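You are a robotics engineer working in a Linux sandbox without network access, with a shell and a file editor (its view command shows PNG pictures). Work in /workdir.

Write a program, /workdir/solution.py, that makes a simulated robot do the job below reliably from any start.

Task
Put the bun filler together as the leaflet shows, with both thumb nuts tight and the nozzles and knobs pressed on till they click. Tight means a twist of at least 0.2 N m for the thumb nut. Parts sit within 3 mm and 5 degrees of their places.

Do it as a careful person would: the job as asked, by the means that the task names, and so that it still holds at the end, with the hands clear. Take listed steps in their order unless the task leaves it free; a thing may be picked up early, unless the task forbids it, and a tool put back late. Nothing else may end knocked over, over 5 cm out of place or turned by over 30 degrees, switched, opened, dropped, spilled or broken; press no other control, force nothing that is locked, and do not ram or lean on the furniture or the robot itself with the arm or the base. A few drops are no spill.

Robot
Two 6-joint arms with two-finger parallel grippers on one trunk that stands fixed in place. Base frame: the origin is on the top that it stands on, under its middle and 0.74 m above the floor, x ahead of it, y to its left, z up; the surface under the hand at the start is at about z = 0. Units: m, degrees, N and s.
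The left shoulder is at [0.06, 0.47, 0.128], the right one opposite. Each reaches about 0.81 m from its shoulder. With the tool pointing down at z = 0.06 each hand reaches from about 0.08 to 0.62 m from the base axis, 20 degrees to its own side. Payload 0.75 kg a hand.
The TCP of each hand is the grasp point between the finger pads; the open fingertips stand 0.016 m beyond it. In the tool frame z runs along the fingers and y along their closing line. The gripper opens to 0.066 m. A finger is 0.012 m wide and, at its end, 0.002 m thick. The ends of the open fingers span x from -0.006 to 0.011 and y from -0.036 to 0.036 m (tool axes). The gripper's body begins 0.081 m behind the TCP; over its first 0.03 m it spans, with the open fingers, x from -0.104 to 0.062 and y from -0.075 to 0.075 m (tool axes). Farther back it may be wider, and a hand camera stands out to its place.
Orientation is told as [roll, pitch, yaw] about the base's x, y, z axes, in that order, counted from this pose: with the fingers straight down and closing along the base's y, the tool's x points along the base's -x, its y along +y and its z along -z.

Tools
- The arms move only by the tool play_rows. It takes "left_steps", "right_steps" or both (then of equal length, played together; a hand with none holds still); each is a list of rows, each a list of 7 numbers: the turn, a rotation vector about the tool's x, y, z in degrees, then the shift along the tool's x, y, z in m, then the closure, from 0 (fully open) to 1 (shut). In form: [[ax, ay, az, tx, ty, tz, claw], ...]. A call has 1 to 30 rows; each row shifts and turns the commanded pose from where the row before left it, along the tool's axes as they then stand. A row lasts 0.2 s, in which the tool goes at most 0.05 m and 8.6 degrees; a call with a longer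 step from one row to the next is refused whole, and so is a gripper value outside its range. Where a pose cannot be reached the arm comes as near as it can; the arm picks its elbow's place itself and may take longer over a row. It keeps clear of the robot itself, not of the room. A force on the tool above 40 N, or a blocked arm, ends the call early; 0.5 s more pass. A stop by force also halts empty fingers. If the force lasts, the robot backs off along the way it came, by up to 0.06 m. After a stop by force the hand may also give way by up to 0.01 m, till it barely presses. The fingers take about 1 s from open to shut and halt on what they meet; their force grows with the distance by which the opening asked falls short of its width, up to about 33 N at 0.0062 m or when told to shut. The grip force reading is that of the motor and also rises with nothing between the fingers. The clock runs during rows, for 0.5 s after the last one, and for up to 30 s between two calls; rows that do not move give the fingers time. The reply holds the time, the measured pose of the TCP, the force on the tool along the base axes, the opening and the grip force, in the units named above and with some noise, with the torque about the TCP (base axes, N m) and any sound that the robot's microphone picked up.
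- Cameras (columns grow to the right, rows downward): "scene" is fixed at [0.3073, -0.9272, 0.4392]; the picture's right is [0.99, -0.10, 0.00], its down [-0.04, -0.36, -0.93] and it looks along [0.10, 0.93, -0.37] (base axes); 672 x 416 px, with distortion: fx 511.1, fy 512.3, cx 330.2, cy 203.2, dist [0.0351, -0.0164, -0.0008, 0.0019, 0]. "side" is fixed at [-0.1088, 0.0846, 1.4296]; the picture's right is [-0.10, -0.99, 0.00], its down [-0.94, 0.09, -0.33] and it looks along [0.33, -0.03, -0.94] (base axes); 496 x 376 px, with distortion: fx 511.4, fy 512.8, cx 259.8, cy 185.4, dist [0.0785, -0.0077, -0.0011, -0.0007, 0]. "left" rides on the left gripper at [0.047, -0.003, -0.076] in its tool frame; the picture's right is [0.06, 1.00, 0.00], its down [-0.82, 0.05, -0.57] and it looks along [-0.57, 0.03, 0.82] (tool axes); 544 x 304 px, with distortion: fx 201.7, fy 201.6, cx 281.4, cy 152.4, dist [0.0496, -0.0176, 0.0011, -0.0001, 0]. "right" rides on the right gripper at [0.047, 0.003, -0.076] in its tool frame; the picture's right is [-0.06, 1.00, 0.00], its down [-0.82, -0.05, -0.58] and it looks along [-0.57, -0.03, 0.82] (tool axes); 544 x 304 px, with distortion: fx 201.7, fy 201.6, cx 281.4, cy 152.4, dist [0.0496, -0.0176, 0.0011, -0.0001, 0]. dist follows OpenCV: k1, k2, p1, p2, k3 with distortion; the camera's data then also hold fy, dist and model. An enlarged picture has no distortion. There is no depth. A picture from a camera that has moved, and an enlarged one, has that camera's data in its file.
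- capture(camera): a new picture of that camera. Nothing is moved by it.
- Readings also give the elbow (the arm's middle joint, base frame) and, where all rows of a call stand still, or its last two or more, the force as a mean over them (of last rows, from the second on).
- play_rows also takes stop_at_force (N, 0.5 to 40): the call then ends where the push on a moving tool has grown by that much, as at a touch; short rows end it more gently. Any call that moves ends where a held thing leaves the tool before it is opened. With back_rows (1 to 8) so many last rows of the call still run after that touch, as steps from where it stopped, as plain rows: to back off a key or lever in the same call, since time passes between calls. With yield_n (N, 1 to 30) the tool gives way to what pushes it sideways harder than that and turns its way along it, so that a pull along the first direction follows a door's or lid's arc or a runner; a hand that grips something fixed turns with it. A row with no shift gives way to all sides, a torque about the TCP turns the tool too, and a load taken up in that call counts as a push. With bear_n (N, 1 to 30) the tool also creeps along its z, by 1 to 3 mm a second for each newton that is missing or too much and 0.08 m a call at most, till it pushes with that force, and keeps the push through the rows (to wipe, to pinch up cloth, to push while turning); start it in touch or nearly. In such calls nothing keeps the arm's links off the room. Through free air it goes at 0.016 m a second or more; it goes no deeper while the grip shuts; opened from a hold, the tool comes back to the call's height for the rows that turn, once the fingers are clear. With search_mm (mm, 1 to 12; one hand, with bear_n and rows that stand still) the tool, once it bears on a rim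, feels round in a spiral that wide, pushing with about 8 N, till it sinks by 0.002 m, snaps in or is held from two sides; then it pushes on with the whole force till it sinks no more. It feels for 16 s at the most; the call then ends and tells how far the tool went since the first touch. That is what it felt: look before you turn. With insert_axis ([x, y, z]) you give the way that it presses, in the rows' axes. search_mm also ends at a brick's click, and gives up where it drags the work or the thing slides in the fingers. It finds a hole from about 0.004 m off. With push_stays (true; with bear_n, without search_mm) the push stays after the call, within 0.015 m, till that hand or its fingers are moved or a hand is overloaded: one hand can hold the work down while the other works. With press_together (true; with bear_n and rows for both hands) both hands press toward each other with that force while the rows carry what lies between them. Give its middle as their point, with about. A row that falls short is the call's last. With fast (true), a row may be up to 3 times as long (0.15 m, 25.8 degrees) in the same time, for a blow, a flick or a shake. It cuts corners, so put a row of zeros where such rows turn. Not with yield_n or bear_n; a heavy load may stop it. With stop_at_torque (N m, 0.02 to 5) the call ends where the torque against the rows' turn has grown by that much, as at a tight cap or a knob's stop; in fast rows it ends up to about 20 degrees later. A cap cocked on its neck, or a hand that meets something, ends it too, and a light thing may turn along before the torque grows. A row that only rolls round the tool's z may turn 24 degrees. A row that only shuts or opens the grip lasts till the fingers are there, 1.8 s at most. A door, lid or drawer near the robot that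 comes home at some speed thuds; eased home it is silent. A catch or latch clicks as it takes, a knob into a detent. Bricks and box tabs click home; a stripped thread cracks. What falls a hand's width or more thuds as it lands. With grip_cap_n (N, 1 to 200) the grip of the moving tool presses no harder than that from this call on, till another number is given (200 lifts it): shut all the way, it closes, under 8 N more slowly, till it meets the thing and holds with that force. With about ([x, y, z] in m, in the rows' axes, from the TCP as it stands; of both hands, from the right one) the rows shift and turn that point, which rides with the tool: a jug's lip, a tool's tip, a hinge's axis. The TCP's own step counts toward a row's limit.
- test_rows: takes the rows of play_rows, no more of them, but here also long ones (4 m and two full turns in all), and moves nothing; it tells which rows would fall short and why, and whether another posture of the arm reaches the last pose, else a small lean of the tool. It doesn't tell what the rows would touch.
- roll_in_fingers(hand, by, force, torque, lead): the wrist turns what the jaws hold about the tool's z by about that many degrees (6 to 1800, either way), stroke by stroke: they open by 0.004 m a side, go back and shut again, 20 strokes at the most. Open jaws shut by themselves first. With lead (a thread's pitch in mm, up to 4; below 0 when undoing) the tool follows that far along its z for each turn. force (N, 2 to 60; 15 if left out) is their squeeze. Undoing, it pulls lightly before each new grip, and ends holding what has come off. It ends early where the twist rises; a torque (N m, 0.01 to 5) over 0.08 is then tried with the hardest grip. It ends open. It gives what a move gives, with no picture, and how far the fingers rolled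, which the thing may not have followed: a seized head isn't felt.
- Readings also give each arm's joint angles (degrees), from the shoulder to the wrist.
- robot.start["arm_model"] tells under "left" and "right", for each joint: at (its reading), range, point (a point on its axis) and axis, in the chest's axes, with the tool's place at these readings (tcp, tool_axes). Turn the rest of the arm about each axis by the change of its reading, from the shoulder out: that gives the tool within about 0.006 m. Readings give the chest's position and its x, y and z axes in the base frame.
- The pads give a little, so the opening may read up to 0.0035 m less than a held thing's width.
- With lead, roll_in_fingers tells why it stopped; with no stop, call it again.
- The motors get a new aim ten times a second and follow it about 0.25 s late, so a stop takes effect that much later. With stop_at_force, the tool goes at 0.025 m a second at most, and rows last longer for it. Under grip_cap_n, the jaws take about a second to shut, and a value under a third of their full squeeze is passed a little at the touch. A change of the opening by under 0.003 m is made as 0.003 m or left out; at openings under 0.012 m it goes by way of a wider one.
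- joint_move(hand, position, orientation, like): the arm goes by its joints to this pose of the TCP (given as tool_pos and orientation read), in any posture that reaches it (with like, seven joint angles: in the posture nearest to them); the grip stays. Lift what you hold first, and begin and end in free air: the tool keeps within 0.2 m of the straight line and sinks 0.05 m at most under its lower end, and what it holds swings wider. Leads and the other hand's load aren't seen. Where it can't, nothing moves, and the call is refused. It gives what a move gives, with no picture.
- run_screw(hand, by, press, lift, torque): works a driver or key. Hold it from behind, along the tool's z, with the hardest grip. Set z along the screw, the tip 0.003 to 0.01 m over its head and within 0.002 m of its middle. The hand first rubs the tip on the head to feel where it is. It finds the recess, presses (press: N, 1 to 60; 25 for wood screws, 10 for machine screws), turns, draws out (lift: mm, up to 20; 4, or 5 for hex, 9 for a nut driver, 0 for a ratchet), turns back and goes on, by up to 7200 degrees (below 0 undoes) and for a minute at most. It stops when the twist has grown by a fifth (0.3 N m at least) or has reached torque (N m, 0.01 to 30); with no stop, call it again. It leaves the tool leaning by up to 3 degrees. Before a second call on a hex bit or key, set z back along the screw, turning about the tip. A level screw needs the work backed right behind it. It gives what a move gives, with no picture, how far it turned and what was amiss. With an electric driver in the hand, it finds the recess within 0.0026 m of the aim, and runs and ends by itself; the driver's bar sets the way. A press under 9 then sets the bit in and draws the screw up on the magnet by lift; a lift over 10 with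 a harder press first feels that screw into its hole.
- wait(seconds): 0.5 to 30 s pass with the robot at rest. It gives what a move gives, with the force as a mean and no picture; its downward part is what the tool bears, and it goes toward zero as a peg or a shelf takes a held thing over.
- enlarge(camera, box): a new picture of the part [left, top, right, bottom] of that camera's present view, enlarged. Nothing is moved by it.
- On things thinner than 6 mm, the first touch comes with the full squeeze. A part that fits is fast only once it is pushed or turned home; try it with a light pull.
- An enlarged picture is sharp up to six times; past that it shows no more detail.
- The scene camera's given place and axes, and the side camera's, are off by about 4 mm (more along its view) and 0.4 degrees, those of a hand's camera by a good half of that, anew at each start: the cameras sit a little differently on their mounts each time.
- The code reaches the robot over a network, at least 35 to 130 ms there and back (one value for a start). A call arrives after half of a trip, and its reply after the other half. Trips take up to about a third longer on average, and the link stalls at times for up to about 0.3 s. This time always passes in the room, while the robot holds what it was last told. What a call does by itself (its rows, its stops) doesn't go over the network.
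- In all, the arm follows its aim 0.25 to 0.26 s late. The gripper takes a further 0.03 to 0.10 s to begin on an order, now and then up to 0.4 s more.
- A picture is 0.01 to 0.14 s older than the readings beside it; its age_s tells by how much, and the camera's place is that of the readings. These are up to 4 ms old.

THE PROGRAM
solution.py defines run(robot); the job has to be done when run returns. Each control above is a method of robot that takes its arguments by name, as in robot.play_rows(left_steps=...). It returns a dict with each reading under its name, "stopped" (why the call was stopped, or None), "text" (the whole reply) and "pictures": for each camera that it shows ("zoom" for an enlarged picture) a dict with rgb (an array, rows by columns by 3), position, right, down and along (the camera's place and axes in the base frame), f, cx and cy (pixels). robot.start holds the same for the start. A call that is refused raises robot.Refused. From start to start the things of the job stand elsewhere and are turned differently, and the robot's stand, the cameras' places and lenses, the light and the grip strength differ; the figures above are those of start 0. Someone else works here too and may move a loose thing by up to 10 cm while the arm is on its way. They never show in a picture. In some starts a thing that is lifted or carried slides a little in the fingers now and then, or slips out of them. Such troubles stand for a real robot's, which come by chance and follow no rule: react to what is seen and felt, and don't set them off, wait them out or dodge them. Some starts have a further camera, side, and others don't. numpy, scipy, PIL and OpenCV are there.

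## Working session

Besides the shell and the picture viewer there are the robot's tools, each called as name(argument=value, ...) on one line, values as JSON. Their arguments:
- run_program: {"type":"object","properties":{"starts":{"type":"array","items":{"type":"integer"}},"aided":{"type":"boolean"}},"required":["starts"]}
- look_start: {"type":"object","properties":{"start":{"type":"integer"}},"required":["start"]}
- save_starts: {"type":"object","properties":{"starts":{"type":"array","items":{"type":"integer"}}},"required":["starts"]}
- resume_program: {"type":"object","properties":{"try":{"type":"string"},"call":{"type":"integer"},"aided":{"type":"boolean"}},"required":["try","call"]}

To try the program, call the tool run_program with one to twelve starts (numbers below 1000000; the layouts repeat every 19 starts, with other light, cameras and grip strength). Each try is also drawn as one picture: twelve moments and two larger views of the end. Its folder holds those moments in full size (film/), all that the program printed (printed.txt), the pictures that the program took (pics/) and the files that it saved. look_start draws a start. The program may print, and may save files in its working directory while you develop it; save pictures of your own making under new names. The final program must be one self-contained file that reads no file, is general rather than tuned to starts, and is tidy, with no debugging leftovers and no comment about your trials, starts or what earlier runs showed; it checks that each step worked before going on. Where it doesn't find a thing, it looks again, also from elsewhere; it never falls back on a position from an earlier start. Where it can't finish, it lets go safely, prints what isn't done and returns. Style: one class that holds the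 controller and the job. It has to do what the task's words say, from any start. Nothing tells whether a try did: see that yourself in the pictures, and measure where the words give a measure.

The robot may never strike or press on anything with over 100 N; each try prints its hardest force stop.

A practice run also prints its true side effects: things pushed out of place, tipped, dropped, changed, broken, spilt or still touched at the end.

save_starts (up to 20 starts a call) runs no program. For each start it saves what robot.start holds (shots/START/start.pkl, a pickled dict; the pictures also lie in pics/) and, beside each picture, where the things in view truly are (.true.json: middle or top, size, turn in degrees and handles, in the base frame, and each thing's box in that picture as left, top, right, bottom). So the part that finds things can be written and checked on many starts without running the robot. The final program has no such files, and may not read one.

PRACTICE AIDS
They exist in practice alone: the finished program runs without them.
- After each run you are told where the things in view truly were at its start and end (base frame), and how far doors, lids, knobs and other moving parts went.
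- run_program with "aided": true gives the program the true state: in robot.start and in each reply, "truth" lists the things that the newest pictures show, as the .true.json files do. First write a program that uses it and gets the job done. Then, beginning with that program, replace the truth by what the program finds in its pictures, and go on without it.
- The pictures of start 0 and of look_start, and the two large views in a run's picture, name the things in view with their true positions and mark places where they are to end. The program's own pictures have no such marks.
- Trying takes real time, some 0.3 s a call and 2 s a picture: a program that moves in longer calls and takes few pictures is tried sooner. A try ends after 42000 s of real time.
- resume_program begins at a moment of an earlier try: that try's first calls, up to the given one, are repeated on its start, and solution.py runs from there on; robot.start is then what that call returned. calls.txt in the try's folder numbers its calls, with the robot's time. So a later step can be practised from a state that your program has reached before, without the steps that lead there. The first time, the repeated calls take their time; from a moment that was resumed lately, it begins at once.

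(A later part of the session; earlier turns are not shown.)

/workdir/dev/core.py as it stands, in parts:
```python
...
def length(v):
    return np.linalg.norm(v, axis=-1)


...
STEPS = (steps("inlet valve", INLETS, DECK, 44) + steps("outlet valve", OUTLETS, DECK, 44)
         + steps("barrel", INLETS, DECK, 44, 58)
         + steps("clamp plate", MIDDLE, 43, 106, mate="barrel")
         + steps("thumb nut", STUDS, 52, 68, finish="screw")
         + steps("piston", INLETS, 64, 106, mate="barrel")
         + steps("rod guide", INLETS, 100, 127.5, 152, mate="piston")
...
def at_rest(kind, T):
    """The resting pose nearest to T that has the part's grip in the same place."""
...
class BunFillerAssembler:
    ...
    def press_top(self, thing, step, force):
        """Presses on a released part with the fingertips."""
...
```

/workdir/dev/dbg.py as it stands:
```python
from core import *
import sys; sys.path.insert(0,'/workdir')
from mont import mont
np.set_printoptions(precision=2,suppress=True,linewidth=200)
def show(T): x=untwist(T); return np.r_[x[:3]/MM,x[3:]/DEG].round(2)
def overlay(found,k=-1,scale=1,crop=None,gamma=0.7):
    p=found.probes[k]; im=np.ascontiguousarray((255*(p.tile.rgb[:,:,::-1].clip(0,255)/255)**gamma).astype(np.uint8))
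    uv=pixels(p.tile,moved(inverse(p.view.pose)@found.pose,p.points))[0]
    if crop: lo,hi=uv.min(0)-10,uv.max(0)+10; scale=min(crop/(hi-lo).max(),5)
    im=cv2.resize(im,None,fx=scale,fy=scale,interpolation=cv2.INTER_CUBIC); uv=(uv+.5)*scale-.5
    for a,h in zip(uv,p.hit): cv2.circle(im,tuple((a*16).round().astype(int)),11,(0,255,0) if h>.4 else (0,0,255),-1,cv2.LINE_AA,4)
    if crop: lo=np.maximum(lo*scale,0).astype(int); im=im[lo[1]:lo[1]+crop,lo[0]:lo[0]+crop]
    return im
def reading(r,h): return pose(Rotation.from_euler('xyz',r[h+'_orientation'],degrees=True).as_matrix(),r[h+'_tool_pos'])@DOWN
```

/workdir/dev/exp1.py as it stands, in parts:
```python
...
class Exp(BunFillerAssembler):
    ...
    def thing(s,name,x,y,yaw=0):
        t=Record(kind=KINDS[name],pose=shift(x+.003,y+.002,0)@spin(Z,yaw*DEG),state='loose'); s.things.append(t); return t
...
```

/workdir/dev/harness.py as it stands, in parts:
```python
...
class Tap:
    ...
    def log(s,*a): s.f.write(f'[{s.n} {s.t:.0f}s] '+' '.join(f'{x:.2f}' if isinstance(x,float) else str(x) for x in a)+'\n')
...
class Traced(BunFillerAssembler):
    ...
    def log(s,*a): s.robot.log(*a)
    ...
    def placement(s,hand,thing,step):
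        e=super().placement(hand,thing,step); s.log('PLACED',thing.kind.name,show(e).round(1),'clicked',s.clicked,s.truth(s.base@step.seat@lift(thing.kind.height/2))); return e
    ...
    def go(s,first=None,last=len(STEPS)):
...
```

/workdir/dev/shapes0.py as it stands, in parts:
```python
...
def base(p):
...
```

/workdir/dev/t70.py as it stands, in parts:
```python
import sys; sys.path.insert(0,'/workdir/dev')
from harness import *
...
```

run_program(starts=[963,954,956], aided=true)

```text
start 963: the program ran to its end; ended at 531 s after 313 calls; force stops 0; side effects: none; picture: runs/072_start963/film.png
truly, at the start (base frame, m): filler base middle [0.397, -0.03, 0.076], turned -90.0 degrees; inlet valve middle [0.196, -0.104, 0.011], turned -8.0 degrees; outlet valve middle [0.51, 0.083, 0.011], turned -29.0 degrees; pump barrel middle [0.284, 0.148, 0.035], turned 13.0 degrees; piston middle [0.259, -0.422, 0.044], turned -91.0 degrees; rod guide middle [0.375, -0.239, 0.008], turned -113.0 degrees; inlet valve middle [0.505, -0.023, 0.011], turned 68.0 degrees; outlet valve middle [0.286, 0.055, 0.011], turned -4.0 degrees; pump barrel middle [0.339, 0.405, 0.035], turned 24.0 degrees; piston middle [0.445, -0.33, 0.044], turned 29.0 degrees; rod guide middle [0.196, -0.233, 0.008], turned -50.0 degrees; clamp plate middle [0.193, 0.262, 0.005], turned -154.0 degrees; push bar middle [0.432, 0.389, 0.007], turned 83.0 degrees; hopper lid middle [0.566, 0.262, 0.018], turned 34.0 degrees; thumb nut middle [0.22, -0.166, 0.011], turned -115.0 degrees; nozzle middle [0.276, -0.085, 0.018], turned 152.0 degrees
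truly, at the end (base frame, m): filler base middle [0.397, -0.03, 0.076], turned -90.0 degrees; inlet valve middle [0.415, -0.063, 0.048], turned -39.0 degrees; outlet valve middle [0.358, -0.117, 0.047], turned -104.0 degrees; pump barrel middle [0.284, 0.148, 0.035], turned 13.0 degrees; piston middle [0.259, -0.422, 0.044], turned -91.0 degrees; rod guide middle [0.375, -0.239, 0.008], turned -113.0 degrees; inlet valve middle [0.415, -0.118, 0.048], turned 67.0 degrees; outlet valve middle [0.359, -0.064, 0.049], turned -5.0 degrees; pump barrel middle [0.339, 0.405, 0.035], turned 24.0 degrees; piston middle [0.445, -0.33, 0.044], turned 29.0 degrees; rod guide middle [0.196, -0.233, 0.008], turned -50.0 degrees; clamp plate middle [0.193, 0.262, 0.005], turned -154.0 degrees; push bar middle [0.432, 0.389, 0.007], turned 83.0 degrees; hopper lid middle [0.566, 0.262, 0.018], turned 34.0 degrees; thumb nut middle [0.22, -0.166, 0.011], turned -115.0 degrees; nozzle middle [0.276, -0.085, 0.018], turned 152.0 degrees

start 954: the program ran to its end; ended at 571 s after 322 calls; force stops 0; side effects: none; picture: runs/072_start954/film.png
truly, at the start (base frame, m): filler base middle [0.398, 0.17, 0.076], turned -90.0 degrees; inlet valve middle [0.138, 0.036, 0.011], turned -80.0 degrees; outlet valve middle [0.252, -0.135, 0.011], turned -113.0 degrees; pump barrel middle [0.27, 0.474, 0.035], turned 40.0 degrees; piston middle [0.472, -0.088, 0.044], turned 6.0 degrees; rod guide middle [0.539, -0.238, 0.008], turned -56.0 degrees; inlet valve middle [0.339, -0.119, 0.011], turned -47.0 degrees; outlet valve middle [0.429, -0.118, 0.011], turned 177.0 degrees; pump barrel middle [0.288, 0.351, 0.035], turned 100.0 degrees; piston middle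 [0.261, 0.12, 0.044], turned 55.0 degrees; rod guide middle [0.268, 0.235, 0.008], turned -153.0 degrees; clamp plate middle [0.135, 0.221, 0.005], turned 50.0 degrees; push bar middle [0.503, 0.449, 0.007], turned 110.0 degrees; hopper lid middle [0.636, 0.505, 0.018], turned -36.0 degrees; thumb nut middle [0.344, -0.21, 0.011], turned -94.0 degrees; nozzle middle [0.19, -0.046, 0.018], turned 134.0 degrees
truly, at the end (base frame, m): filler base middle [0.398, 0.17, 0.076], turned -90.0 degrees; inlet valve middle [0.415, 0.137, 0.047], turned -96.0 degrees; outlet valve middle [0.359, 0.137, 0.047], turned -68.0 degrees; pump barrel middle [0.27, 0.474, 0.035], turned 40.0 degrees; piston middle [0.472, -0.088, 0.044], turned 6.0 degrees; rod guide middle [0.539, -0.238, 0.008], turned -56.0 degrees; inlet valve middle [0.415, 0.083, 0.047], turned -108.0 degrees; outlet valve middle [0.359, 0.083, 0.047], turned -138.0 degrees; pump barrel middle [0.288, 0.351, 0.035], turned 100.0 degrees; piston middle [0.261, 0.12, 0.044], turned 55.0 degrees; rod guide middle [0.268, 0.235, 0.008], turned -153.0 degrees; clamp plate middle [0.135, 0.221, 0.005], turned 50.0 degrees; push bar middle [0.503, 0.449, 0.007], turned 110.0 degrees; hopper lid middle [0.636, 0.505, 0.018], turned -36.0 degrees; thumb nut middle [0.344, -0.21, 0.011], turned -94.0 degrees; nozzle middle [0.19, -0.046, 0.018], turned 134.0 degrees
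Setback: the inlet valve is not where it was

start 956: the program ran to its end; ended at 511 s after 280 calls; force stops 0; side effects: none; picture: runs/072_start956/film.png
truly, at the start (base frame, m): filler base middle [0.408, 0.063, 0.076], turned -88.0 degrees; inlet valve middle [0.308, 0.159, 0.011], turned -166.0 degrees; outlet valve middle [0.25, 0.097, 0.011], turned -103.0 degrees; pump barrel middle [0.691, 0.32, 0.035], turned 154.0 degrees; piston middle [0.457, -0.249, 0.044], turned 101.0 degrees; rod guide middle [0.3, -0.029, 0.008], turned -100.0 degrees; inlet valve middle [0.234, 0.179, 0.011], turned -164.0 degrees; outlet valve middle [0.504, 0.077, 0.011], turned 103.0 degrees; pump barrel middle [0.421, 0.28, 0.035], turned -68.0 degrees; piston middle [0.105, -0.104, 0.044], turned -47.0 degrees; rod guide middle [0.4, -0.232, 0.008], turned 102.0 degrees; clamp plate middle [0.27, 0.414, 0.005], turned 67.0 degrees; push bar middle [0.528, 0.296, 0.007], turned -172.0 degrees; hopper lid middle [0.477, 0.406, 0.018], turned -153.0 degrees; thumb nut middle [0.254, -0.143, 0.011], turned -67.0 degrees; nozzle middle [0.584, -0.258, 0.018], turned 155.0 degrees
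truly, at the end (base frame, m): filler base middle [0.408, 0.063, 0.076], turned -88.0 degrees; inlet valve middle [0.429, -0.023, 0.048], turned -179.0 degrees; outlet valve middle [0.371, 0.029, 0.047], turned -26.0 degrees; pump barrel middle [0.691, 0.32, 0.035], turned 154.0 degrees; piston middle [0.457, -0.249, 0.044], turned 101.0 degrees; rod guide middle [0.3, -0.029, 0.008], turned -100.0 degrees; inlet valve middle [0.427, 0.032, 0.047], turned -146.0 degrees; outlet valve middle [0.372, -0.025, 0.047], turned 120.0 degrees; pump barrel middle [0.421, 0.28, 0.035], turned -68.0 degrees; piston middle [0.105, -0.104, 0.044], turned -47.0 degrees; rod guide middle [0.4, -0.232, 0.008], turned 102.0 degrees; clamp plate middle [0.27, 0.414, 0.005], turned 67.0 degrees; push bar middle [0.528, 0.296, 0.007], turned -172.0 degrees; hopper lid middle [0.477, 0.406, 0.018], turned -153.0 degrees; thumb nut middle [0.254, -0.143, 0.011], turned -67.0 degrees; nozzle middle [0.584, -0.258, 0.018], turned 155.0 degrees
Setback: the outlet valve is not where it was
```

```bash
cd /workdir; for s in 963 954 956; do echo "== $s"; grep -E "STEP|SINK|PRESS|BEAR|PLACED|stir|hold |placement" runs/072_start$s/log.txt | cut -c1-260; done
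```

```text
== 963
[173 322s] STEP 0 inlet valve
[183 351s]      measure_hold fit q0.64 e62 [ 0.2  0.4 -0.2  1.7 -0.5 -0. ]
[183 351s]      measure_hold seek q0.65 e62 [ 0.1  0.4 -0.1  2.  -0.5 -0. ]
[183 351s]    hold [ 2.5 -0.  12.2] axis [-3.2  0. ] w 10.60
[186 355s]      measure_hold fit q0.74 e123 [-0.   0.   0.1  0.3 -0.   0. ]
[186 355s]      measure_hold seek q0.74 e123 [-0.   0.   0.2  0.5 -0.1  0. ]
[186 355s]    hold [ 2.5 -0.  12. ] axis [-2.9 -0. ] w 10.60
[189 360s]    stir from [-0.9  0.5  2.8] F [6.7, 8.7, 14.8]
[190 363s]   SINK True [-0.9  0.3  1.6] F [8.7, 11.4, 13.5]
[195 368s]   PRESS 15 False 6:-0.1,0.5,1.5/10 9:-0.3,0.1,0.8/12 12:-0.4,-0.2,0.6/14 15:-0.5,-0.3,0.5/16 0:-0.5,-0.4,0.6/2
[201 374s]      placement fit q0.54 e210 [-0.1 -0.3  0.9  0.3  0.   0. ]
[201 374s]      placement seek q0.54 e212 [ 0.1 -0.5 -2.4  1.3  1.   0. ]
[201 374s] PLACED inlet valve [-0.2 -0.2  0.8  0.3  0.   0. ] clicked False truth inlet valve [0.415, -0.063, 0.048] [0.036, 0.059] tilt 2
[201 374s] STEP 1 inlet valve
[210 385s]      measure_hold fit q0.57 e77 [ 0.1  0.   0.3  1.9 -1.9 -0. ]
[210 385s]      measure_hold seek q0.60 e77 [ 0.  -0.   0.6  2.5 -2.4 -0. ]
[210 385s]    hold [ 3.4 -0.1 12. ] axis [-17.4  -0. ] w 10.60
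[213 388s]      measure_hold fit q0.79 e154 [ 0.2  0.3 -0.3  0.5 -0.4  0. ]
[213 388s]      measure_hold seek q0.79 e154 [ 0.2  0.3 -0.3  0.6 -0.4  0. ]
[213 388s]    hold [ 3.4 -0.1 12.3] axis [-16.8  -0.1] w 10.60
[216 393s]    stir from [-1.2  0.8  5.3] F [-1.3, 0.1, 12.4]
[222 402s]   BEAR 15 False 6:-0.3,0.3,4.3/6 9:-0.6,0.1,4.1/9 12:-0.9,-0.6,3.4/11 15:-1.1,-0.9,3.0/15 0:-1.0,-1.1,3.0/7
[222 402s]   SINK False [ 1.1 -1.   3. ] F [5.0, 6.1, 6.8]
[225 403s]      measure_hold fit q0.49 e98 [ 0.3  0.2  0.2 -0.1  0.  -0. ]
[225 403s]      measure_hold seek q0.46 e102 [ 0.3  0.2  0.4  0.3 -0.4  0. ]
[225 403s]    hold [ 2.9 -0.1 12.2] axis [-16.9  -0.1] w 10.60
[226 405s]   SINK True [-0.2  0.2  2. ] F [1.6, 5.0, 12.8]
[231 410s]   PRESS 15 False 6:-0.6,-0.8,1.5/6 9:-0.7,-0.8,1.5/10 12:-0.7,-0.9,1.4/12 15:-0.9,-0.8,1.1/16 0:-0.8,-1.0,1.2/11
[237 417s]      placement fit q0.55 e206 [0.6 0.  0.7 0.9 1.2 0. ]
[237 417s]      placement seek q0.60 e212 [ 0.7 -0.2 -2.1  3.8  3.3 -0. ]
[237 417s] PLACED inlet valve [0.3 0.5 0.2 0.9 1.2 0. ] clicked False truth inlet valve [0.415, -0.118, 0.048] [0.036, 0.06] tilt 4
[237 417s] STEP 2 outlet valve
[246 432s]      measure_hold fit q0.68 e72 [ 0.2  0.4  0.2  1.8 -0.8  0. ]
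[246 432s]      measure_hold seek q0.69 e71 [ 0.2  0.4  0.4  2.2 -0.9  0. ]
[246 432s]    hold [ 3.6 -0.  12.1] axis [-7.9 -0.2] w 10.60
[249 435s]      measure_hold fit q0.72 e142 [ 0.   0.1 -0.1  0.3  0.1  0. ]
[249 435s]      measure_hold seek q0.73 e142 [ 0.   0.1 -0.1  0.3  0.2  0. ]
[249 435s]    hold [ 3.6 -0.1 12.2] axis [-7.8 -0.5] w 10.60
[252 439s]    stir from [-1.6  1.5  3.5] F [1.0, 1.5, 10.7]
[253 443s]   SINK True [-1.2  1.   1.8] F [-2.1, -3.5, 8.1]
[258 448s]   PRESS 15 False 6:0.5,0.3,1.3/6 9:0.6,0.4,1.0/14 12:0.6,0.4,0.9/13 15:0.2,0.0,-0.1/16 0:0.3,-0.1,-0.1/0
[264 454s]      placement fit q0.51 e208 [ 0.1  0.1  1.1  0.1 -0.3 -0. ]
[264 454s]      placement seek q0.51 e208 [ 0.3  0.  -2.7  0.  -0.5 -0. ]
[264 454s] PLACED outlet valve [ 0.1  0.1  1.1  0.1 -0.3 -0. ] clicked False truth outlet valve [0.359, -0.064, 0.049] [0.038, 0.06] tilt 1
[264 454s] STEP 3 outlet valve
[274 472s]      measure_hold fit q0.51 e69 [ 0.4 -0.2  1.7 -1.  -1.2 -0. ]
[274 472s]      measure_hold seek q0.58 e70 [ 0.2 -0.1  2.5 -1.6 -2.  -0. ]
[274 472s]    hold [ 4.7  0.2 10. ] axis [-2.4  0.4] w 10.60
[276 478s]      measure_hold fit q0.63 e70 [-0.1  0.1  0.3 -0.1  0.4 -0. ]
[276 478s]      measure_hold seek q0.63 e70 [-0.1  0.1  0.4 -0.2  0.4 -0. ]
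[276 478s]    hold [4.8 0.2 9.7] axis [-2.7  0.7] w 10.60
[289 500s]      measure_hold fit q0.58 e57 [ 0.1  0.1 -0.1  1.6 -0.4 -0. ]
[289 500s]      measure_hold seek q0.60 e57 [ 0.   0.1  0.1  1.9 -0.5 -0. ]
[289 500s]    hold [ 2.6 -0.  11.7] axis [1.6 0. ] w 10.60
[292 503s]      measure_hold fit q0.67 e113 [-0.  -0.   0.2  0.2  0.  -0. ]
[292 503s]      measure_hold seek q0.68 e113 [-0.  -0.   0.3  0.3  0.  -0. ]
[292 503s]    hold [ 2.7 -0.  11.5] axis [ 1.7 -0.1] w 10.60
[295 508s]    stir from [-0.3  0.7  4.2] F [-3.0, -4.5, 6.4]
[296 511s]   SINK True [-0.3  0.3  0.4] F [-1.7, -2.3, 7.8]
[302 517s]   PRESS 15 False 6:0.2,0.3,0.3/12 9:-0.2,0.0,-1.3/12 9:-0.2,0.0,-1.3/13 12:-0.4,-0.2,-1.4/14 15:-0.6,-0.5,-1.7/16 0:-0.6,-0.4,-1.6/9
[308 524s]      placement fit q0.58 e202 [-0.  -0.1 -1.   0.4  1.2  0. ]
[308 524s]      placement seek q0.60 e202 [-0.2  0.  -4.9  1.   2.4  0. ]
[308 524s] PLACED outlet valve [-0.2  0.  -1.3  0.4  1.2  0. ] clicked False truth outlet valve [0.358, -0.117, 0.047] [0.036, 0.058] tilt 0
== 954
[140 294s] STEP 0 inlet valve
[149 314s]      measure_hold fit q0.77 e62 [ 0.1  0.2  0.3 -0.8 -1.1  0. ]
[149 314s]      measure_hold seek q0.79 e63 [ 0.   0.2  0.6 -1.1 -1.5  0. ]
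[149 314s]    hold [ 3.5  0.3 11. ] axis [1.5 0.2] w 10.40
[152 319s]      measure_hold fit q0.77 e125 [ 0.  -0.   0.1 -0.4 -0.4 -0. ]
[152 319s]      measure_hold seek q0.77 e125 [ 0.  -0.   0.2 -0.5 -0.5 -0. ]
[152 319s]    hold [ 3.6  0.3 10.9] axis [2.  0.3] w 10.40
[155 324s]    stir from [0.6 0.3 3.9] F [1.4, 0.6, 9.4]
[156 327s]   SINK True [ 0.4 -0.1  1.2] F [0.0, -0.7, 8.8]
[161 332s]   PRESS 15 False 6:-0.2,0.2,0.0/9 9:-0.2,0.2,0.0/10 12:-0.2,0.1,-0.0/18 15:-0.2,0.2,-0.1/19 0:-0.1,0.1,0.1/14
[167 338s]      placement fit q0.65 e206 [ 0.  -0.1  0.6  0.   1.1  0. ]
[167 338s]      placement seek q0.64 e210 [ 0.  -0.1 -2.6  2.8  0.6 -0. ]
[167 338s] PLACED inlet valve [ 0.1 -0.1  0.6  0.   1.1  0. ] clicked False truth inlet valve [0.415, 0.137, 0.047] [0.036, 0.059] tilt 2
[167 338s] STEP 1 inlet valve
[177 353s]      measure_hold fit q0.74 e61 [ 0.4  0.3 -0.2  1.1 -1.3 -0. ]
[177 353s]      measure_hold seek q0.75 e60 [ 0.4  0.3 -0.   1.2 -1.5 -0. ]
[177 353s]    hold [ 2.6 -0.  12.1] axis [-3.4  0.1] w 10.40
[179 357s]      measure_hold fit q0.67 e60 [-0.  -0.   0.2  0.  -0.3  0. ]
[179 357s]      measure_hold seek q0.68 e59 [-0.  -0.   0.3  0.4 -0.2 -0. ]
[179 357s]    hold [ 2.7  0.  11.9] axis [-3.2  0.3] w 10.40
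[191 377s] STEP 1 inlet valve
[208 408s]      measure_hold fit q0.66 e52 [ 0.3  0.4 -0.5  0.6 -1.1  0. ]
[208 408s]      measure_hold seek q0.67 e52 [ 0.4  0.4 -0.6  0.8 -1.1  0. ]
[208 408s]    hold [ 1.5  0.2 11.8] axis [ 1.4 -0.3] w 10.40
[211 414s]      measure_hold fit q0.73 e105 [-0.  -0.   0.4 -0.3 -0.5  0. ]
[211 414s]      measure_hold seek q0.74 e105 [-0.1 -0.1  0.8 -0.3 -0.9  0. ]
[211 414s]    hold [ 1.6  0.3 11.4] axis [1.8 0.1] w 10.40
[214 418s]    stir from [0.6 1.  3.2] F [3.1, -3.2, 10.8]
[215 421s]   SINK True [0.7 0.7 1.7] F [-2.3, 3.0, 6.6]
[221 427s]   PRESS 15 False 6:0.7,-0.8,1.6/12 9:0.6,-0.7,1.5/14 12:0.3,-0.6,-1.1/15 12:0.3,-0.6,-1.1/19 15:0.1,-0.1,-1.5/22 0:0.2,0.0,-1.4/1
[227 434s]      placement fit q0.65 e206 [-0.4  0.2  0.2  0.5 -0.9  0. ]
[227 434s]      placement seek q0.67 e208 [-0.6  0.  -2.9  1.9 -3.4  0. ]
[227 434s] PLACED inlet valve [ 0.   0.4 -0.2  0.5 -0.9  0. ] clicked False truth inlet valve [0.415, 0.083, 0.047] [0.036, 0.058] tilt 0
[227 434s] STEP 2 outlet valve
[237 450s]      measure_hold fit q0.72 e69 [ 0.2  0.4 -0.4  1.5 -0.8  0. ]
[237 450s]      measure_hold seek q0.73 e69 [ 0.2  0.4 -0.3  1.7 -0.8  0. ]
[237 450s]    hold [ 4.1 -0.1 11.8] axis [-3.5 -0.1] w 10.40
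[239 454s]      measure_hold fit q0.66 e69 [ 0.   0.  -0.   0.2 -0.   0. ]
[239 454s]      measure_hold seek q0.66 e69 [ 0.   0.  -0.1  0.1 -0.1  0. ]
[239 454s]    hold [ 4.1 -0.1 11.8] axis [-3.3 -0.2] w 10.40
[252 475s]      measure_hold fit q0.69 e63 [ 0.3 -0.   0.  -1.5 -0.4  0. ]
[252 475s]      measure_hold seek q0.70 e63 [ 0.2  0.1  0.4 -1.8 -0.4  0. ]
[252 475s]    hold [ 3.5  0.3 11.5] axis [1.5 0. ] w 10.40
[255 479s]      measure_hold fit q0.79 e123 [-0.   0.   0.2 -0.4  0.  -0. ]
[255 479s]      measure_hold seek q0.79 e123 [-0.   0.1  0.5 -0.7  0.  -0. ]
[255 479s]    hold [ 3.6  0.3 11.3] axis [1.9 0.2] w 10.40
[257 482s]    stir from [-0.1  0.3  6.7] F [0.5, -0.1, 12.3]
[262 489s]   BEAR 15 False 6:0.2,0.2,5.1/11 9:-0.4,0.4,3.7/11 12:-0.6,0.6,1.8/15 0:-0.6,0.6,1.8/14
[262 489s]   SINK True [-0.6 -0.6  1.8] F [2.8, -1.3, 14.0]
[267 494s]   PRESS 15 False 6:-0.6,0.6,1.8/12 9:-0.6,0.6,1.8/18 12:-0.6,0.5,1.7/19 15:-0.7,0.6,1.6/21 0:-0.6,0.6,1.7/14
[273 501s]      placement fit q0.68 e208 [-0.5  0.4  0.1 -0.1  0.6  0. ]
[273 501s]      placement seek q0.68 e208 [-0.6  0.6 -3.6  1.2  0.4  0. ]
[273 501s] PLACED outlet valve [-0.6  0.3  0.3 -0.1  0.6  0. ] clicked False truth outlet valve [0.359, 0.137, 0.047] [0.036, 0.059] tilt 2
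[273 501s] STEP 3 outlet valve
[284 516s]      measure_hold fit q0.69 e66 [ 0.3  0.2 -0.4  1.2 -1.1  0. ]
[284 516s]      measure_hold seek q0.70 e66 [ 0.3  0.3 -0.4  1.4 -1.2  0. ]
[284 516s]    hold [ 3.6 -0.  11.6] axis [-3.2 -0.1] w 10.40
[286 521s]      measure_hold fit q0.64 e66 [-0.   0.   0.1  0.1 -0.   0. ]
[286 521s]      measure_hold seek q0.65 e66 [-0.   0.   0.1  0.2 -0.1  0. ]
[286 521s]    hold [ 3.7 -0.  11.6] axis [-3.1 -0.1] w 10.40
[299 541s]      measure_hold fit q0.68 e66 [ 0.4 -0.4 -0.2 -1.6 -0.7 -0. ]
[299 541s]      measure_hold seek q0.69 e65 [ 0.4 -0.4  0.  -1.8 -0.8 -0. ]
[299 541s]    hold [ 3.6  0.2 12.2] axis [ 1.5 -0.3] w 10.40
[302 544s]      measure_hold fit q0.75 e130 [-0.   0.1  0.5 -0.3  0.2  0. ]
[302 544s]      measure_hold seek q0.75 e130 [-0.   0.1  0.8 -0.7  0.2  0. ]
[302 544s]    hold [ 3.7  0.3 11.8] axis [1.7 0. ] w 10.40
[305 549s]    stir from [0.4 0.6 3.2] F [0.9, -0.8, 10.5]
[306 552s]   SINK True [0.4 0.6 1.2] F [-3.5, 3.5, 5.2]
[311 557s]   PRESS 15 False 6:0.6,-0.4,1.1/10 9:0.1,0.2,0.1/14 12:-0.0,0.4,0.0/13 15:-0.0,0.3,-0.1/19 0:-0.0,0.4,0.1/10
[317 563s]      placement fit q0.69 e204 [-0.1  0.5 -0.3  0.5  0.1  0. ]
[317 563s]      placement seek q0.68 e206 [ 0.   0.6 -4.1  1.3 -1.2  0. ]
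[317 563s] PLACED outlet valve [-0.2  0.4 -0.2  0.5  0.1  0. ] clicked False truth outlet valve [0.359, 0.083, 0.047] [0.036, 0.058] tilt 1
== 956
[153 316s] STEP 0 inlet valve
[162 340s]      measure_hold fit q0.76 e74 [-0.  -0.4  0.2 -1.7 -1.1  0. ]
[162 340s]      measure_hold seek q0.77 e74 [-0.  -0.3  0.5 -2.1 -1.4  0. ]
[162 340s]    hold [ 4.1 -0.2 12.3] axis [-7.9 -0.1] w 10.70
[165 344s]      measure_hold fit q0.77 e149 [ 0.  -0.1  0.1 -0.4 -0.3  0. ]
[165 344s]      measure_hold seek q0.77 e151 [-0.  -0.   0.2 -0.6 -0.4  0. ]
[165 344s]    hold [ 4.2 -0.3 12.2] axis [-7.4 -0.2] w 10.70
[168 349s]   SINK True [0.7 0.6 0.6] F [7.9, -8.7, 12.4]
[173 354s]   PRESS 15 False 6:0.1,0.0,0.4/8 9:-0.2,0.4,-0.1/10 12:-0.2,0.5,-1.0/21 15:-0.2,0.6,-1.2/18 0:-0.3,0.6,-1.2/12
[179 361s]      placement fit q0.59 e208 [-0.8 -0.2  0.8  1.4  0.5  0. ]
[179 361s]      placement seek q0.64 e206 [-1.  -0.8 -2.5  2.2  0.6  0. ]
[179 361s] PLACED inlet valve [-0.6  0.4  0.1  1.4  0.5  0. ] clicked False truth inlet valve [0.427, 0.032, 0.047] [0.036, 0.058] tilt 1
[179 361s] STEP 1 inlet valve
[188 374s]      measure_hold fit q0.64 e72 [-0.  -0.2  0.2 -2.  -1.9  0. ]
[188 374s]      measure_hold seek q0.67 e74 [-0.1 -0.2  0.5 -2.5 -2.4  0. ]
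[188 374s]    hold [ 3.9 -0.2 10.2] axis [-17.4   0.1] w 10.70
[191 378s]      measure_hold fit q0.72 e148 [ 0.  -0.1  0.2 -0.5 -0.6  0. ]
[191 378s]      measure_hold seek q0.72 e146 [-0.  -0.   0.2 -0.7 -0.8  0. ]
[191 378s]    hold [ 4.  -0.2 10.1] axis [-16.6   0. ] w 10.70
[195 383s]    stir from [0.9 1.7 7.8] F [2.7, -4.1, 11.0]
[197 388s]    stir from [-0.1  0.5  2.8] F [1.9, -3.4, 11.1]
[198 391s]   SINK True [0.2 0.7 2.5] F [-4.2, 4.8, 4.5]
[203 397s]   PRESS 15 False 6:0.6,-0.1,2.4/5 9:0.6,0.0,2.1/8 12:0.5,0.3,1.3/12 15:0.3,0.4,0.5/20 0:0.2,0.3,0.4/10
[209 403s]      placement fit q0.62 e210 [-0.1  0.2  1.3  0.5  0.5  0. ]
[209 403s]      placement seek q0.63 e210 [-0.3  0.1 -2.6  0.5  1.4 -0. ]
[209 403s] PLACED inlet valve [-0.1  0.1  1.4  0.5  0.5  0. ] clicked False truth inlet valve [0.429, -0.023, 0.048] [0.036, 0.06] tilt 4
[209 403s] STEP 2 outlet valve
[215 412s] STEP 2 outlet valve
[230 440s]      measure_hold fit q0.77 e68 [-0.2  0.1  0.4 -1.2  1.2  0. ]
[230 440s]      measure_hold seek q0.78 e68 [-0.2  0.2  0.7 -1.5  1.5  0. ]
[230 440s]    hold [ 3.8 -0.2 11.9] axis [-3.2  0. ] w 10.70
[233 446s]      measure_hold fit q0.76 e136 [-0.   0.   0.1 -0.4  0.3  0. ]
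[233 446s]      measure_hold seek q0.76 e136 [-0.   0.   0.2 -0.5  0.4  0. ]
[233 446s]    hold [ 3.9 -0.2 11.8] axis [-2.8 -0. ] w 10.70
[236 451s]    stir from [0.2 0.6 3.5] F [2.6, -4.7, 11.9]
[237 454s]   SINK True [-0.2  0.5  0.8] F [0.2, 0.6, 8.0]
[242 460s]   PRESS 15 False 6:0.5,0.5,0.7/7 9:0.5,0.5,0.7/14 12:0.4,0.7,0.6/13 15:-0.0,1.0,-0.0/15 0:-0.0,1.0,-0.0/13
[248 466s]      placement fit q0.63 e222 [-0.1  0.5  0.7  0.3 -0.5  0. ]
[248 466s]      placement seek q0.64 e222 [-0.1  0.6 -3.1  0.6 -1.  -0. ]
[248 466s] PLACED outlet valve [-0.   0.6  0.6  0.3 -0.5  0. ] clicked False truth outlet valve [0.371, 0.029, 0.047] [0.036, 0.058] tilt 0
[248 466s] STEP 3 outlet valve
[257 478s]      measure_hold fit q0.71 e68 [-0.  -0.4  0.2 -2.6 -0.9 -0. ]
[257 478s]      measure_hold seek q0.73 e68 [-0.  -0.3  0.4 -3.2 -1.2 -0. ]
[257 478s]    hold [ 2.8 -0.2 11.7] axis [-12.1  -0.2] w 10.60
[260 482s]      measure_hold fit q0.74 e136 [ 0.  -0.1 -0.  -0.4 -0.2  0. ]
[260 482s]      measure_hold seek q0.75 e136 [ 0.  -0.1  0.  -0.5 -0.3  0. ]
[260 482s]    hold [ 2.9 -0.2 11.7] axis [-11.7  -0.3] w 10.60
[263 487s]    stir from [0.8 0.2 3. ] F [-2.3, 5.2, 5.8]
[264 490s]   SINK True [-0.  -0.2 -0.8] F [-1.5, 0.8, 8.0]
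[269 496s]   PRESS 15 False 6:-0.2,0.1,-0.8/8 9:-0.3,0.3,-0.9/9 12:-0.3,0.4,-1.0/13 15:-0.6,1.1,-1.7/14 0:-0.6,1.1,-1.7/11
[275 502s]      placement fit q0.66 e202 [-0.2 -1.2  0.6  0.2 -0.2 -0. ]
[275 502s]      placement seek q0.67 e204 [-0.7 -1.5 -2.6 -0.1 -1.2 -0. ]
[275 502s] PLACED outlet valve [ 0.3 -1.1  0.1  0.2 -0.2 -0. ] clicked False truth outlet valve [0.372, -0.025, 0.047] [0.036, 0.058] tilt 0
```

```bash
cd /workdir && cat > solution.py <<'E'
import sys; sys.path.insert(0,'/workdir/dev')
from harness import *
class T2(Traced):
    def truth(s,T):
        tr=s.robot.truth
        if not tr: return ''
        if isinstance(tr,dict): tr=tr['things']
        b=min(tr,key=lambda t:length(np.array(t['centre'])-T[:3,3]))
        return f"truth {b['name']} {b['centre']} {b['foot_top_z']} tilt {b.get('tilt')}"
    def insert(s,hand,step):
        i=[x is step for x in STEPS].index(True)
        s._hard=(i+int(abs(s.base[0,3])*1000))%2
        s.log('MODE','hard' if s._hard else 'soft')
        try: return super().insert(hand,step)
        finally: s._hard=0
    def press(s,hand,target,force,*a):
        if getattr(s,'_hard',0) and not a: force=27
        return super().press(hand,target,force,*a)
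    def secure(s,thing,step,proven=False):
        error=s.placement(s.hand,thing,step)
        thing.pose=at_rest(thing.kind,s.base@step.seat@error)
        s.log('TOP'); s.press_top(thing,step,27)
        super().secure(thing,step,proven)
def run(robot): T2(Tap(robot)).go(None,4)
E
```

```text
(no output)
```

run_program(starts=[963,954,956,952,957,1146,1158,964], aided=true)

```text
start 963: the program ran to its end; ended at 670 s after 438 calls; force stops 1, the hardest at 40 N; side effects: none; picture: runs/073_start963/film.png
truly, at the start (base frame, m): filler base middle [0.397, -0.03, 0.076], turned -90.0 degrees; inlet valve middle [0.196, -0.104, 0.011], turned -8.0 degrees; outlet valve middle [0.51, 0.083, 0.011], turned -29.0 degrees; pump barrel middle [0.284, 0.148, 0.035], turned 13.0 degrees; piston middle [0.259, -0.422, 0.044], turned -91.0 degrees; rod guide middle [0.375, -0.239, 0.008], turned -113.0 degrees; inlet valve middle [0.505, -0.023, 0.011], turned 68.0 degrees; outlet valve middle [0.286, 0.055, 0.011], turned -4.0 degrees; pump barrel middle [0.339, 0.405, 0.035], turned 24.0 degrees; piston middle [0.445, -0.33, 0.044], turned 29.0 degrees; rod guide middle [0.196, -0.233, 0.008], turned -50.0 degrees; clamp plate middle [0.193, 0.262, 0.005], turned -154.0 degrees; push bar middle [0.432, 0.389, 0.007], turned 83.0 degrees; hopper lid middle [0.566, 0.262, 0.018], turned 34.0 degrees; thumb nut middle [0.22, -0.166, 0.011], turned -115.0 degrees; nozzle middle [0.276, -0.085, 0.018], turned 152.0 degrees
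truly, at the end (base frame, m): filler base middle [0.397, -0.03, 0.076], turned -90.0 degrees; inlet valve middle [0.415, -0.063, 0.047], turned -38.0 degrees; outlet valve middle [0.359, -0.118, 0.047], turned -104.0 degrees; pump barrel middle [0.284, 0.148, 0.035], turned 13.0 degrees; piston middle [0.259, -0.422, 0.044], turned -91.0 degrees; rod guide middle [0.375, -0.239, 0.008], turned -113.0 degrees; inlet valve middle [0.415, -0.118, 0.047], turned 67.0 degrees; outlet valve middle [0.359, -0.063, 0.047], turned -4.0 degrees; pump barrel middle [0.339, 0.405, 0.035], turned 24.0 degrees; piston middle [0.445, -0.33, 0.044], turned 29.0 degrees; rod guide middle [0.196, -0.233, 0.008], turned -50.0 degrees; clamp plate middle [0.193, 0.262, 0.005], turned -154.0 degrees; push bar middle [0.432, 0.389, 0.007], turned 83.0 degrees; hopper lid middle [0.566, 0.262, 0.018], turned 34.0 degrees; thumb nut middle [0.22, -0.166, 0.011], turned -115.0 degrees; nozzle middle [0.276, -0.085, 0.018], turned 152.0 degrees

start 954: the program ran to its end; ended at 669 s after 415 calls; force stops 0; side effects: none; picture: runs/073_start954/film.png
truly, at the start (base frame, m): filler base middle [0.398, 0.17, 0.076], turned -90.0 degrees; inlet valve middle [0.138, 0.036, 0.011], turned -80.0 degrees; outlet valve middle [0.252, -0.135, 0.011], turned -113.0 degrees; pump barrel middle [0.27, 0.474, 0.035], turned 40.0 degrees; piston middle [0.472, -0.088, 0.044], turned 6.0 degrees; rod guide middle [0.539, -0.238, 0.008], turned -56.0 degrees; inlet valve middle [0.339, -0.119, 0.011], turned -47.0 degrees; outlet valve middle [0.429, -0.118, 0.011], turned 177.0 degrees; pump barrel middle [0.288, 0.351, 0.035], turned 100.0 degrees; piston middle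 [0.261, 0.12, 0.044], turned 55.0 degrees; rod guide middle [0.268, 0.235, 0.008], turned -153.0 degrees; clamp plate middle [0.135, 0.221, 0.005], turned 50.0 degrees; push bar middle [0.503, 0.449, 0.007], turned 110.0 degrees; hopper lid middle [0.636, 0.505, 0.018], turned -36.0 degrees; thumb nut middle [0.344, -0.21, 0.011], turned -94.0 degrees; nozzle middle [0.19, -0.046, 0.018], turned 134.0 degrees
truly, at the end (base frame, m): filler base middle [0.398, 0.17, 0.076], turned -90.0 degrees; inlet valve middle [0.415, 0.137, 0.047], turned -96.0 degrees; outlet valve middle [0.359, 0.137, 0.047], turned -173.0 degrees; pump barrel middle [0.27, 0.474, 0.035], turned 40.0 degrees; piston middle [0.472, -0.088, 0.044], turned 6.0 degrees; rod guide middle [0.539, -0.238, 0.008], turned -56.0 degrees; inlet valve middle [0.415, 0.083, 0.047], turned -18.0 degrees; outlet valve middle [0.358, 0.083, 0.047], turned -124.0 degrees; pump barrel middle [0.288, 0.351, 0.035], turned 100.0 degrees; piston middle [0.261, 0.12, 0.044], turned 55.0 degrees; rod guide middle [0.268, 0.235, 0.008], turned -153.0 degrees; clamp plate middle [0.135, 0.221, 0.005], turned 50.0 degrees; push bar middle [0.503, 0.449, 0.007], turned 110.0 degrees; hopper lid middle [0.636, 0.505, 0.018], turned -36.0 degrees; thumb nut middle [0.344, -0.21, 0.011], turned -94.0 degrees; nozzle middle [0.19, -0.046, 0.018], turned 134.0 degrees
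Setback: the outlet valve is not where it was

start 956: the program ran to its end; ended at 718 s after 421 calls; force stops 1, the hardest at 40 N; side effects: none; picture: runs/073_start956/film.png
truly, at the start (base frame, m): filler base middle [0.408, 0.063, 0.076], turned -88.0 degrees; inlet valve middle [0.308, 0.159, 0.011], turned -166.0 degrees; outlet valve middle [0.25, 0.097, 0.011], turned -103.0 degrees; pump barrel middle [0.691, 0.32, 0.035], turned 154.0 degrees; piston middle [0.457, -0.249, 0.044], turned 101.0 degrees; rod guide middle [0.3, -0.029, 0.008], turned -100.0 degrees; inlet valve middle [0.234, 0.179, 0.011], turned -164.0 degrees; outlet valve middle [0.504, 0.077, 0.011], turned 103.0 degrees; pump barrel middle [0.421, 0.28, 0.035], turned -68.0 degrees; piston middle [0.105, -0.104, 0.044], turned -47.0 degrees; rod guide middle [0.4, -0.232, 0.008], turned 102.0 degrees; clamp plate middle [0.27, 0.414, 0.005], turned 67.0 degrees; push bar middle [0.528, 0.296, 0.007], turned -172.0 degrees; hopper lid middle [0.477, 0.406, 0.018], turned -153.0 degrees; thumb nut middle [0.254, -0.143, 0.011], turned -67.0 degrees; nozzle middle [0.584, -0.258, 0.018], turned 155.0 degrees
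truly, at the end (base frame, m): filler base middle [0.408, 0.063, 0.076], turned -88.0 degrees; inlet valve middle [0.428, -0.023, 0.047], turned -179.0 degrees; outlet valve middle [0.371, 0.029, 0.047], turned -56.0 degrees; pump barrel middle [0.691, 0.32, 0.035], turned 154.0 degrees; piston middle [0.457, -0.249, 0.044], turned 101.0 degrees; rod guide middle [0.3, -0.029, 0.008], turned -100.0 degrees; inlet valve middle [0.426, 0.032, 0.048], turned -146.0 degrees; outlet valve middle [0.373, -0.024, 0.047], turned 120.0 degrees; pump barrel middle [0.421, 0.28, 0.035], turned -68.0 degrees; piston middle [0.105, -0.104, 0.044], turned -47.0 degrees; rod guide middle [0.4, -0.232, 0.008], turned 102.0 degrees; clamp plate middle [0.27, 0.414, 0.005], turned 67.0 degrees; push bar middle [0.528, 0.296, 0.007], turned -172.0 degrees; hopper lid middle [0.477, 0.406, 0.018], turned -153.0 degrees; thumb nut middle [0.254, -0.143, 0.011], turned -67.0 degrees; nozzle middle [0.584, -0.258, 0.018], turned 155.0 degrees
Setback: the outlet valve is not where it was

start 952: the program ran to its end; ended at 528 s after 347 calls; force stops 0; side effects: none; picture: runs/073_start952/film.png
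truly, at the start (base frame, m): filler base middle [0.444, -0.091, 0.076], turned 84.0 degrees; inlet valve middle [0.361, 0.19, 0.011], turned -115.0 degrees; outlet valve middle [0.227, -0.109, 0.011], turned -44.0 degrees; pump barrel middle [0.322, -0.034, 0.035], turned 90.0 degrees; piston middle [0.378, -0.299, 0.044], turned -159.0 degrees; rod guide middle [0.153, -0.201, 0.008], turned 134.0 degrees; inlet valve middle [0.316, -0.152, 0.011], turned -35.0 degrees; outlet valve middle [0.433, -0.369, 0.011], turned -27.0 degrees; pump barrel middle [0.14, 0.161, 0.035], turned 97.0 degrees; piston middle [0.267, -0.182, 0.044], turned 15.0 degrees; rod guide middle [0.552, -0.323, 0.008], turned 123.0 degrees; clamp plate middle [0.225, 0.343, 0.005], turned -46.0 degrees; push bar middle [0.436, 0.22, 0.007], turned 98.0 degrees; hopper lid middle [0.558, 0.269, 0.018], turned -29.0 degrees; thumb nut middle [0.285, -0.393, 0.011], turned -58.0 degrees; nozzle middle [0.122, -0.311, 0.018], turned -147.0 degrees
truly, at the end (base frame, m): filler base middle [0.444, -0.091, 0.076], turned 84.0 degrees; inlet valve middle [0.437, -0.002, 0.047], turned -120.0 degrees; outlet valve middle [0.485, -0.063, 0.047], turned -80.0 degrees; pump barrel middle [0.322, -0.034, 0.035], turned 90.0 degrees; piston middle [0.378, -0.299, 0.044], turned -159.0 degrees; rod guide middle [0.153, -0.201, 0.008], turned 134.0 degrees; inlet valve middle [0.43, -0.057, 0.048], turned -99.0 degrees; outlet valve middle [0.491, -0.009, 0.047], turned -1.0 degrees; pump barrel middle [0.14, 0.161, 0.035], turned 97.0 degrees; piston middle [0.267, -0.182, 0.044], turned 15.0 degrees; rod guide middle [0.552, -0.323, 0.008], turned 123.0 degrees; clamp plate middle [0.225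, 0.343, 0.005], turned -46.0 degrees; push bar middle [0.436, 0.22, 0.007], turned 98.0 degrees; hopper lid middle [0.558, 0.269, 0.018], turned -29.0 degrees; thumb nut middle [0.285, -0.393, 0.011], turned -58.0 degrees; nozzle middle [0.122, -0.311, 0.018], turned -147.0 degrees

start 957: the program ran to its end; ended at 583 s after 358 calls; force stops 0; side effects: none; picture: runs/073_start957/film.png
truly, at the start (base frame, m): filler base middle [0.366, -0.009, 0.076], turned -87.0 degrees; inlet valve middle [0.485, 0.109, 0.011], turned 51.0 degrees; outlet valve middle [0.494, 0.154, 0.011], turned 61.0 degrees; pump barrel middle [0.164, 0.005, 0.035], turned -72.0 degrees; piston middle [0.256, -0.175, 0.044], turned -114.0 degrees; rod guide middle [0.477, -0.404, 0.008], turned -159.0 degrees; inlet valve middle [0.327, -0.221, 0.011], turned 8.0 degrees; outlet valve middle [0.155, 0.123, 0.011], turned 133.0 degrees; pump barrel middle [0.452, 0.427, 0.035], turned 97.0 degrees; piston middle [0.211, -0.233, 0.044], turned -167.0 degrees; rod guide middle [0.304, -0.363, 0.008], turned -134.0 degrees; clamp plate middle [0.217, 0.28, 0.005], turned 22.0 degrees; push bar middle [0.39, 0.257, 0.007], turned 146.0 degrees; hopper lid middle [0.548, 0.313, 0.018], turned -38.0 degrees; thumb nut middle [0.124, -0.258, 0.011], turned -112.0 degrees; nozzle middle [0.138, -0.161, 0.018], turned 142.0 degrees
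truly, at the end (base frame, m): filler base middle [0.366, -0.009, 0.076], turned -87.0 degrees; inlet valve middle [0.388, -0.095, 0.047], turned -22.0 degrees; outlet valve middle [0.332, -0.098, 0.047], turned -10.0 degrees; pump barrel middle [0.164, 0.005, 0.035], turned -72.0 degrees; piston middle [0.256, -0.175, 0.044], turned -114.0 degrees; rod guide middle [0.477, -0.404, 0.008], turned -159.0 degrees; inlet valve middle [0.385, -0.041, 0.047], turned 26.0 degrees; outlet valve middle [0.329, -0.044, 0.047], turned 152.0 degrees; pump barrel middle [0.452, 0.427, 0.035], turned 97.0 degrees; piston middle [0.211, -0.233, 0.044], turned -167.0 degrees; rod guide middle [0.304, -0.363, 0.008], turned -134.0 degrees; clamp plate middle [0.217, 0.28, 0.005], turned 22.0 degrees; push bar middle [0.39, 0.257, 0.007], turned 146.0 degrees; hopper lid middle [0.548, 0.313, 0.018], turned -38.0 degrees; thumb nut middle [0.124, -0.258, 0.011], turned -112.0 degrees; nozzle middle [0.138, -0.161, 0.018], turned 142.0 degrees

start 1146: the program ran to its end; ended at 614 s after 390 calls; force stops 1, the hardest at 40 N; side effects: none; picture: runs/073_start1146/film.png
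truly, at the start (base frame, m): filler base middle [0.408, 0.063, 0.076], turned -88.0 degrees; inlet valve middle [0.308, 0.159, 0.011], turned -166.0 degrees; outlet valve middle [0.25, 0.097, 0.011], turned -103.0 degrees; pump barrel middle [0.691, 0.32, 0.035], turned 154.0 degrees; piston middle [0.457, -0.249, 0.044], turned 101.0 degrees; rod guide middle [0.3, -0.029, 0.008], turned -100.0 degrees; inlet valve middle [0.234, 0.179, 0.011], turned -164.0 degrees; outlet valve middle [0.504, 0.077, 0.011], turned 103.0 degrees; pump barrel middle [0.421, 0.28, 0.035], turned -68.0 degrees; piston middle [0.105, -0.104, 0.044], turned -47.0 degrees; rod guide middle [0.4, -0.232, 0.008], turned 102.0 degrees; clamp plate middle [0.27, 0.414, 0.005], turned 67.0 degrees; push bar middle [0.528, 0.296, 0.007], turned -172.0 degrees; hopper lid middle [0.477, 0.406, 0.018], turned -153.0 degrees; thumb nut middle [0.254, -0.143, 0.011], turned -67.0 degrees; nozzle middle [0.584, -0.258, 0.018], turned 155.0 degrees
truly, at the end (base frame, m): filler base middle [0.408, 0.063, 0.076], turned -88.0 degrees; inlet valve middle [0.428, -0.023, 0.047], turned -180.0 degrees; outlet valve middle [0.371, 0.028, 0.047], turned -100.0 degrees; pump barrel middle [0.691, 0.32, 0.035], turned 154.0 degrees; piston middle [0.457, -0.249, 0.044], turned 101.0 degrees; rod guide middle [0.3, -0.029, 0.008], turned -100.0 degrees; inlet valve middle [0.426, 0.032, 0.047], turned -146.0 degrees; outlet valve middle [0.373, -0.024, 0.047], turned 119.0 degrees; pump barrel middle [0.421, 0.28, 0.035], turned -68.0 degrees; piston middle [0.105, -0.104, 0.044], turned -47.0 degrees; rod guide middle [0.4, -0.232, 0.008], turned 102.0 degrees; clamp plate middle [0.27, 0.414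, 0.005], turned 67.0 degrees; push bar middle [0.528, 0.296, 0.007], turned -172.0 degrees; hopper lid middle [0.477, 0.406, 0.018], turned -153.0 degrees; thumb nut middle [0.254, -0.143, 0.011], turned -67.0 degrees; nozzle middle [0.584, -0.258, 0.018], turned 155.0 degrees

start 1158: the program ran to its end; ended at 566 s after 352 calls; force stops 0; side effects: none; picture: runs/073_start1158/film.png
truly, at the start (base frame, m): filler base middle [0.392, -0.021, 0.076], turned -89.0 degrees; inlet valve middle [0.101, -0.012, 0.011], turned 78.0 degrees; outlet valve middle [0.292, 0.041, 0.011], turned 119.0 degrees; pump barrel middle [0.248, -0.02, 0.035], turned -179.0 degrees; piston middle [0.186, -0.328, 0.044], turned -178.0 degrees; rod guide middle [0.132, -0.291, 0.008], turned -9.0 degrees; inlet valve middle [0.145, -0.062, 0.011], turned -94.0 degrees; outlet valve middle [0.289, 0.156, 0.011], turned 4.0 degrees; pump barrel middle [0.342, 0.307, 0.035], turned -101.0 degrees; piston middle [0.427, -0.258, 0.044], turned -48.0 degrees; rod guide middle [0.205, -0.251, 0.008], turned 23.0 degrees; clamp plate middle [0.141, 0.117, 0.005], turned -17.0 degrees; push bar middle [0.461, 0.235, 0.007], turned 17.0 degrees; hopper lid middle [0.634, 0.25, 0.018], turned -87.0 degrees; thumb nut middle [0.282, -0.135, 0.011], turned -162.0 degrees; nozzle middle [0.529, -0.398, 0.018], turned -73.0 degrees
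truly, at the end (base frame, m): filler base middle [0.392, -0.021, 0.076], turned -89.0 degrees; inlet valve middle [0.41, -0.109, 0.047], turned 8.0 degrees; outlet valve middle [0.353, -0.055, 0.047], turned 103.0 degrees; pump barrel middle [0.248, -0.02, 0.035], turned -179.0 degrees; piston middle [0.186, -0.328, 0.044], turned -178.0 degrees; rod guide middle [0.132, -0.291, 0.008], turned -9.0 degrees; inlet valve middle [0.41, -0.054, 0.047], turned -154.0 degrees; outlet valve middle [0.354, -0.109, 0.047], turned -101.0 degrees; pump barrel middle [0.342, 0.307, 0.035], turned -101.0 degrees; piston middle [0.427, -0.258, 0.044], turned -48.0 degrees; rod guide middle [0.205, -0.251, 0.008], turned 23.0 degrees; clamp plate middle [0.141, 0.117, 0.005], turned -17.0 degrees; push bar middle [0.461, 0.235, 0.007], turned 17.0 degrees; hopper lid middle [0.634, 0.25, 0.018], turned -87.0 degrees; thumb nut middle [0.282, -0.135, 0.011], turned -162.0 degrees; nozzle middle [0.529, -0.398, 0.018], turned -73.0 degrees

start 964: the program ran to its end; ended at 652 s after 409 calls; force stops 1, the hardest at 40 N; side effects: none; picture: runs/073_start964/film.png
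truly, at the start (base frame, m): filler base middle [0.391, 0.032, 0.076], turned -88.0 degrees; inlet valve middle [0.495, -0.058, 0.011], turned 11.0 degrees; outlet valve middle [0.195, 0.184, 0.011], turned -111.0 degrees; pump barrel middle [0.574, 0.329, 0.035], turned -143.0 degrees; piston middle [0.396, -0.201, 0.044], turned -105.0 degrees; rod guide middle [0.293, -0.181, 0.008], turned -178.0 degrees; inlet valve middle [0.446, 0.238, 0.011], turned -130.0 degrees; outlet valve middle [0.247, -0.033, 0.011], turned -155.0 degrees; pump barrel middle [0.096, 0.046, 0.035], turned 45.0 degrees; piston middle [0.35, -0.284, 0.044], turned -118.0 degrees; rod guide middle [0.163, -0.319, 0.008], turned -149.0 degrees; clamp plate middle [0.267, 0.255, 0.005], turned -93.0 degrees; push bar middle [0.434, 0.396, 0.007], turned -151.0 degrees; hopper lid middle [0.53, 0.225, 0.018], turned -90.0 degrees; thumb nut middle [0.257, -0.095, 0.011], turned 131.0 degrees; nozzle middle [0.375, -0.425, 0.018], turned 107.0 degrees
truly, at the end (base frame, m): filler base middle [0.391, 0.032, 0.076], turned -88.0 degrees; inlet valve middle [0.409, 0.0, 0.047], turned -3.0 degrees; outlet valve middle [0.355, -0.056, 0.047], turned -109.0 degrees; pump barrel middle [0.574, 0.329, 0.035], turned -143.0 degrees; piston middle [0.396, -0.201, 0.044], turned -105.0 degrees; rod guide middle [0.293, -0.181, 0.008], turned -178.0 degrees; inlet valve middle [0.411, -0.055, 0.047], turned 112.0 degrees; outlet valve middle [0.353, -0.003, 0.047], turned -152.0 degrees; pump barrel middle [0.096, 0.046, 0.035], turned 45.0 degrees; piston middle [0.35, -0.284, 0.044], turned -118.0 degrees; rod guide middle [0.163, -0.319, 0.008], turned -149.0 degrees; clamp plate middle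 [0.267, 0.255, 0.005], turned -93.0 degrees; push bar middle [0.434, 0.396, 0.007], turned -151.0 degrees; hopper lid middle [0.53, 0.225, 0.018], turned -90.0 degrees; thumb nut middle [0.257, -0.095, 0.011], turned 131.0 degrees; nozzle middle [0.375, -0.425, 0.018], turned 107.0 degrees
Setback: the inlet valve is not where it was
```

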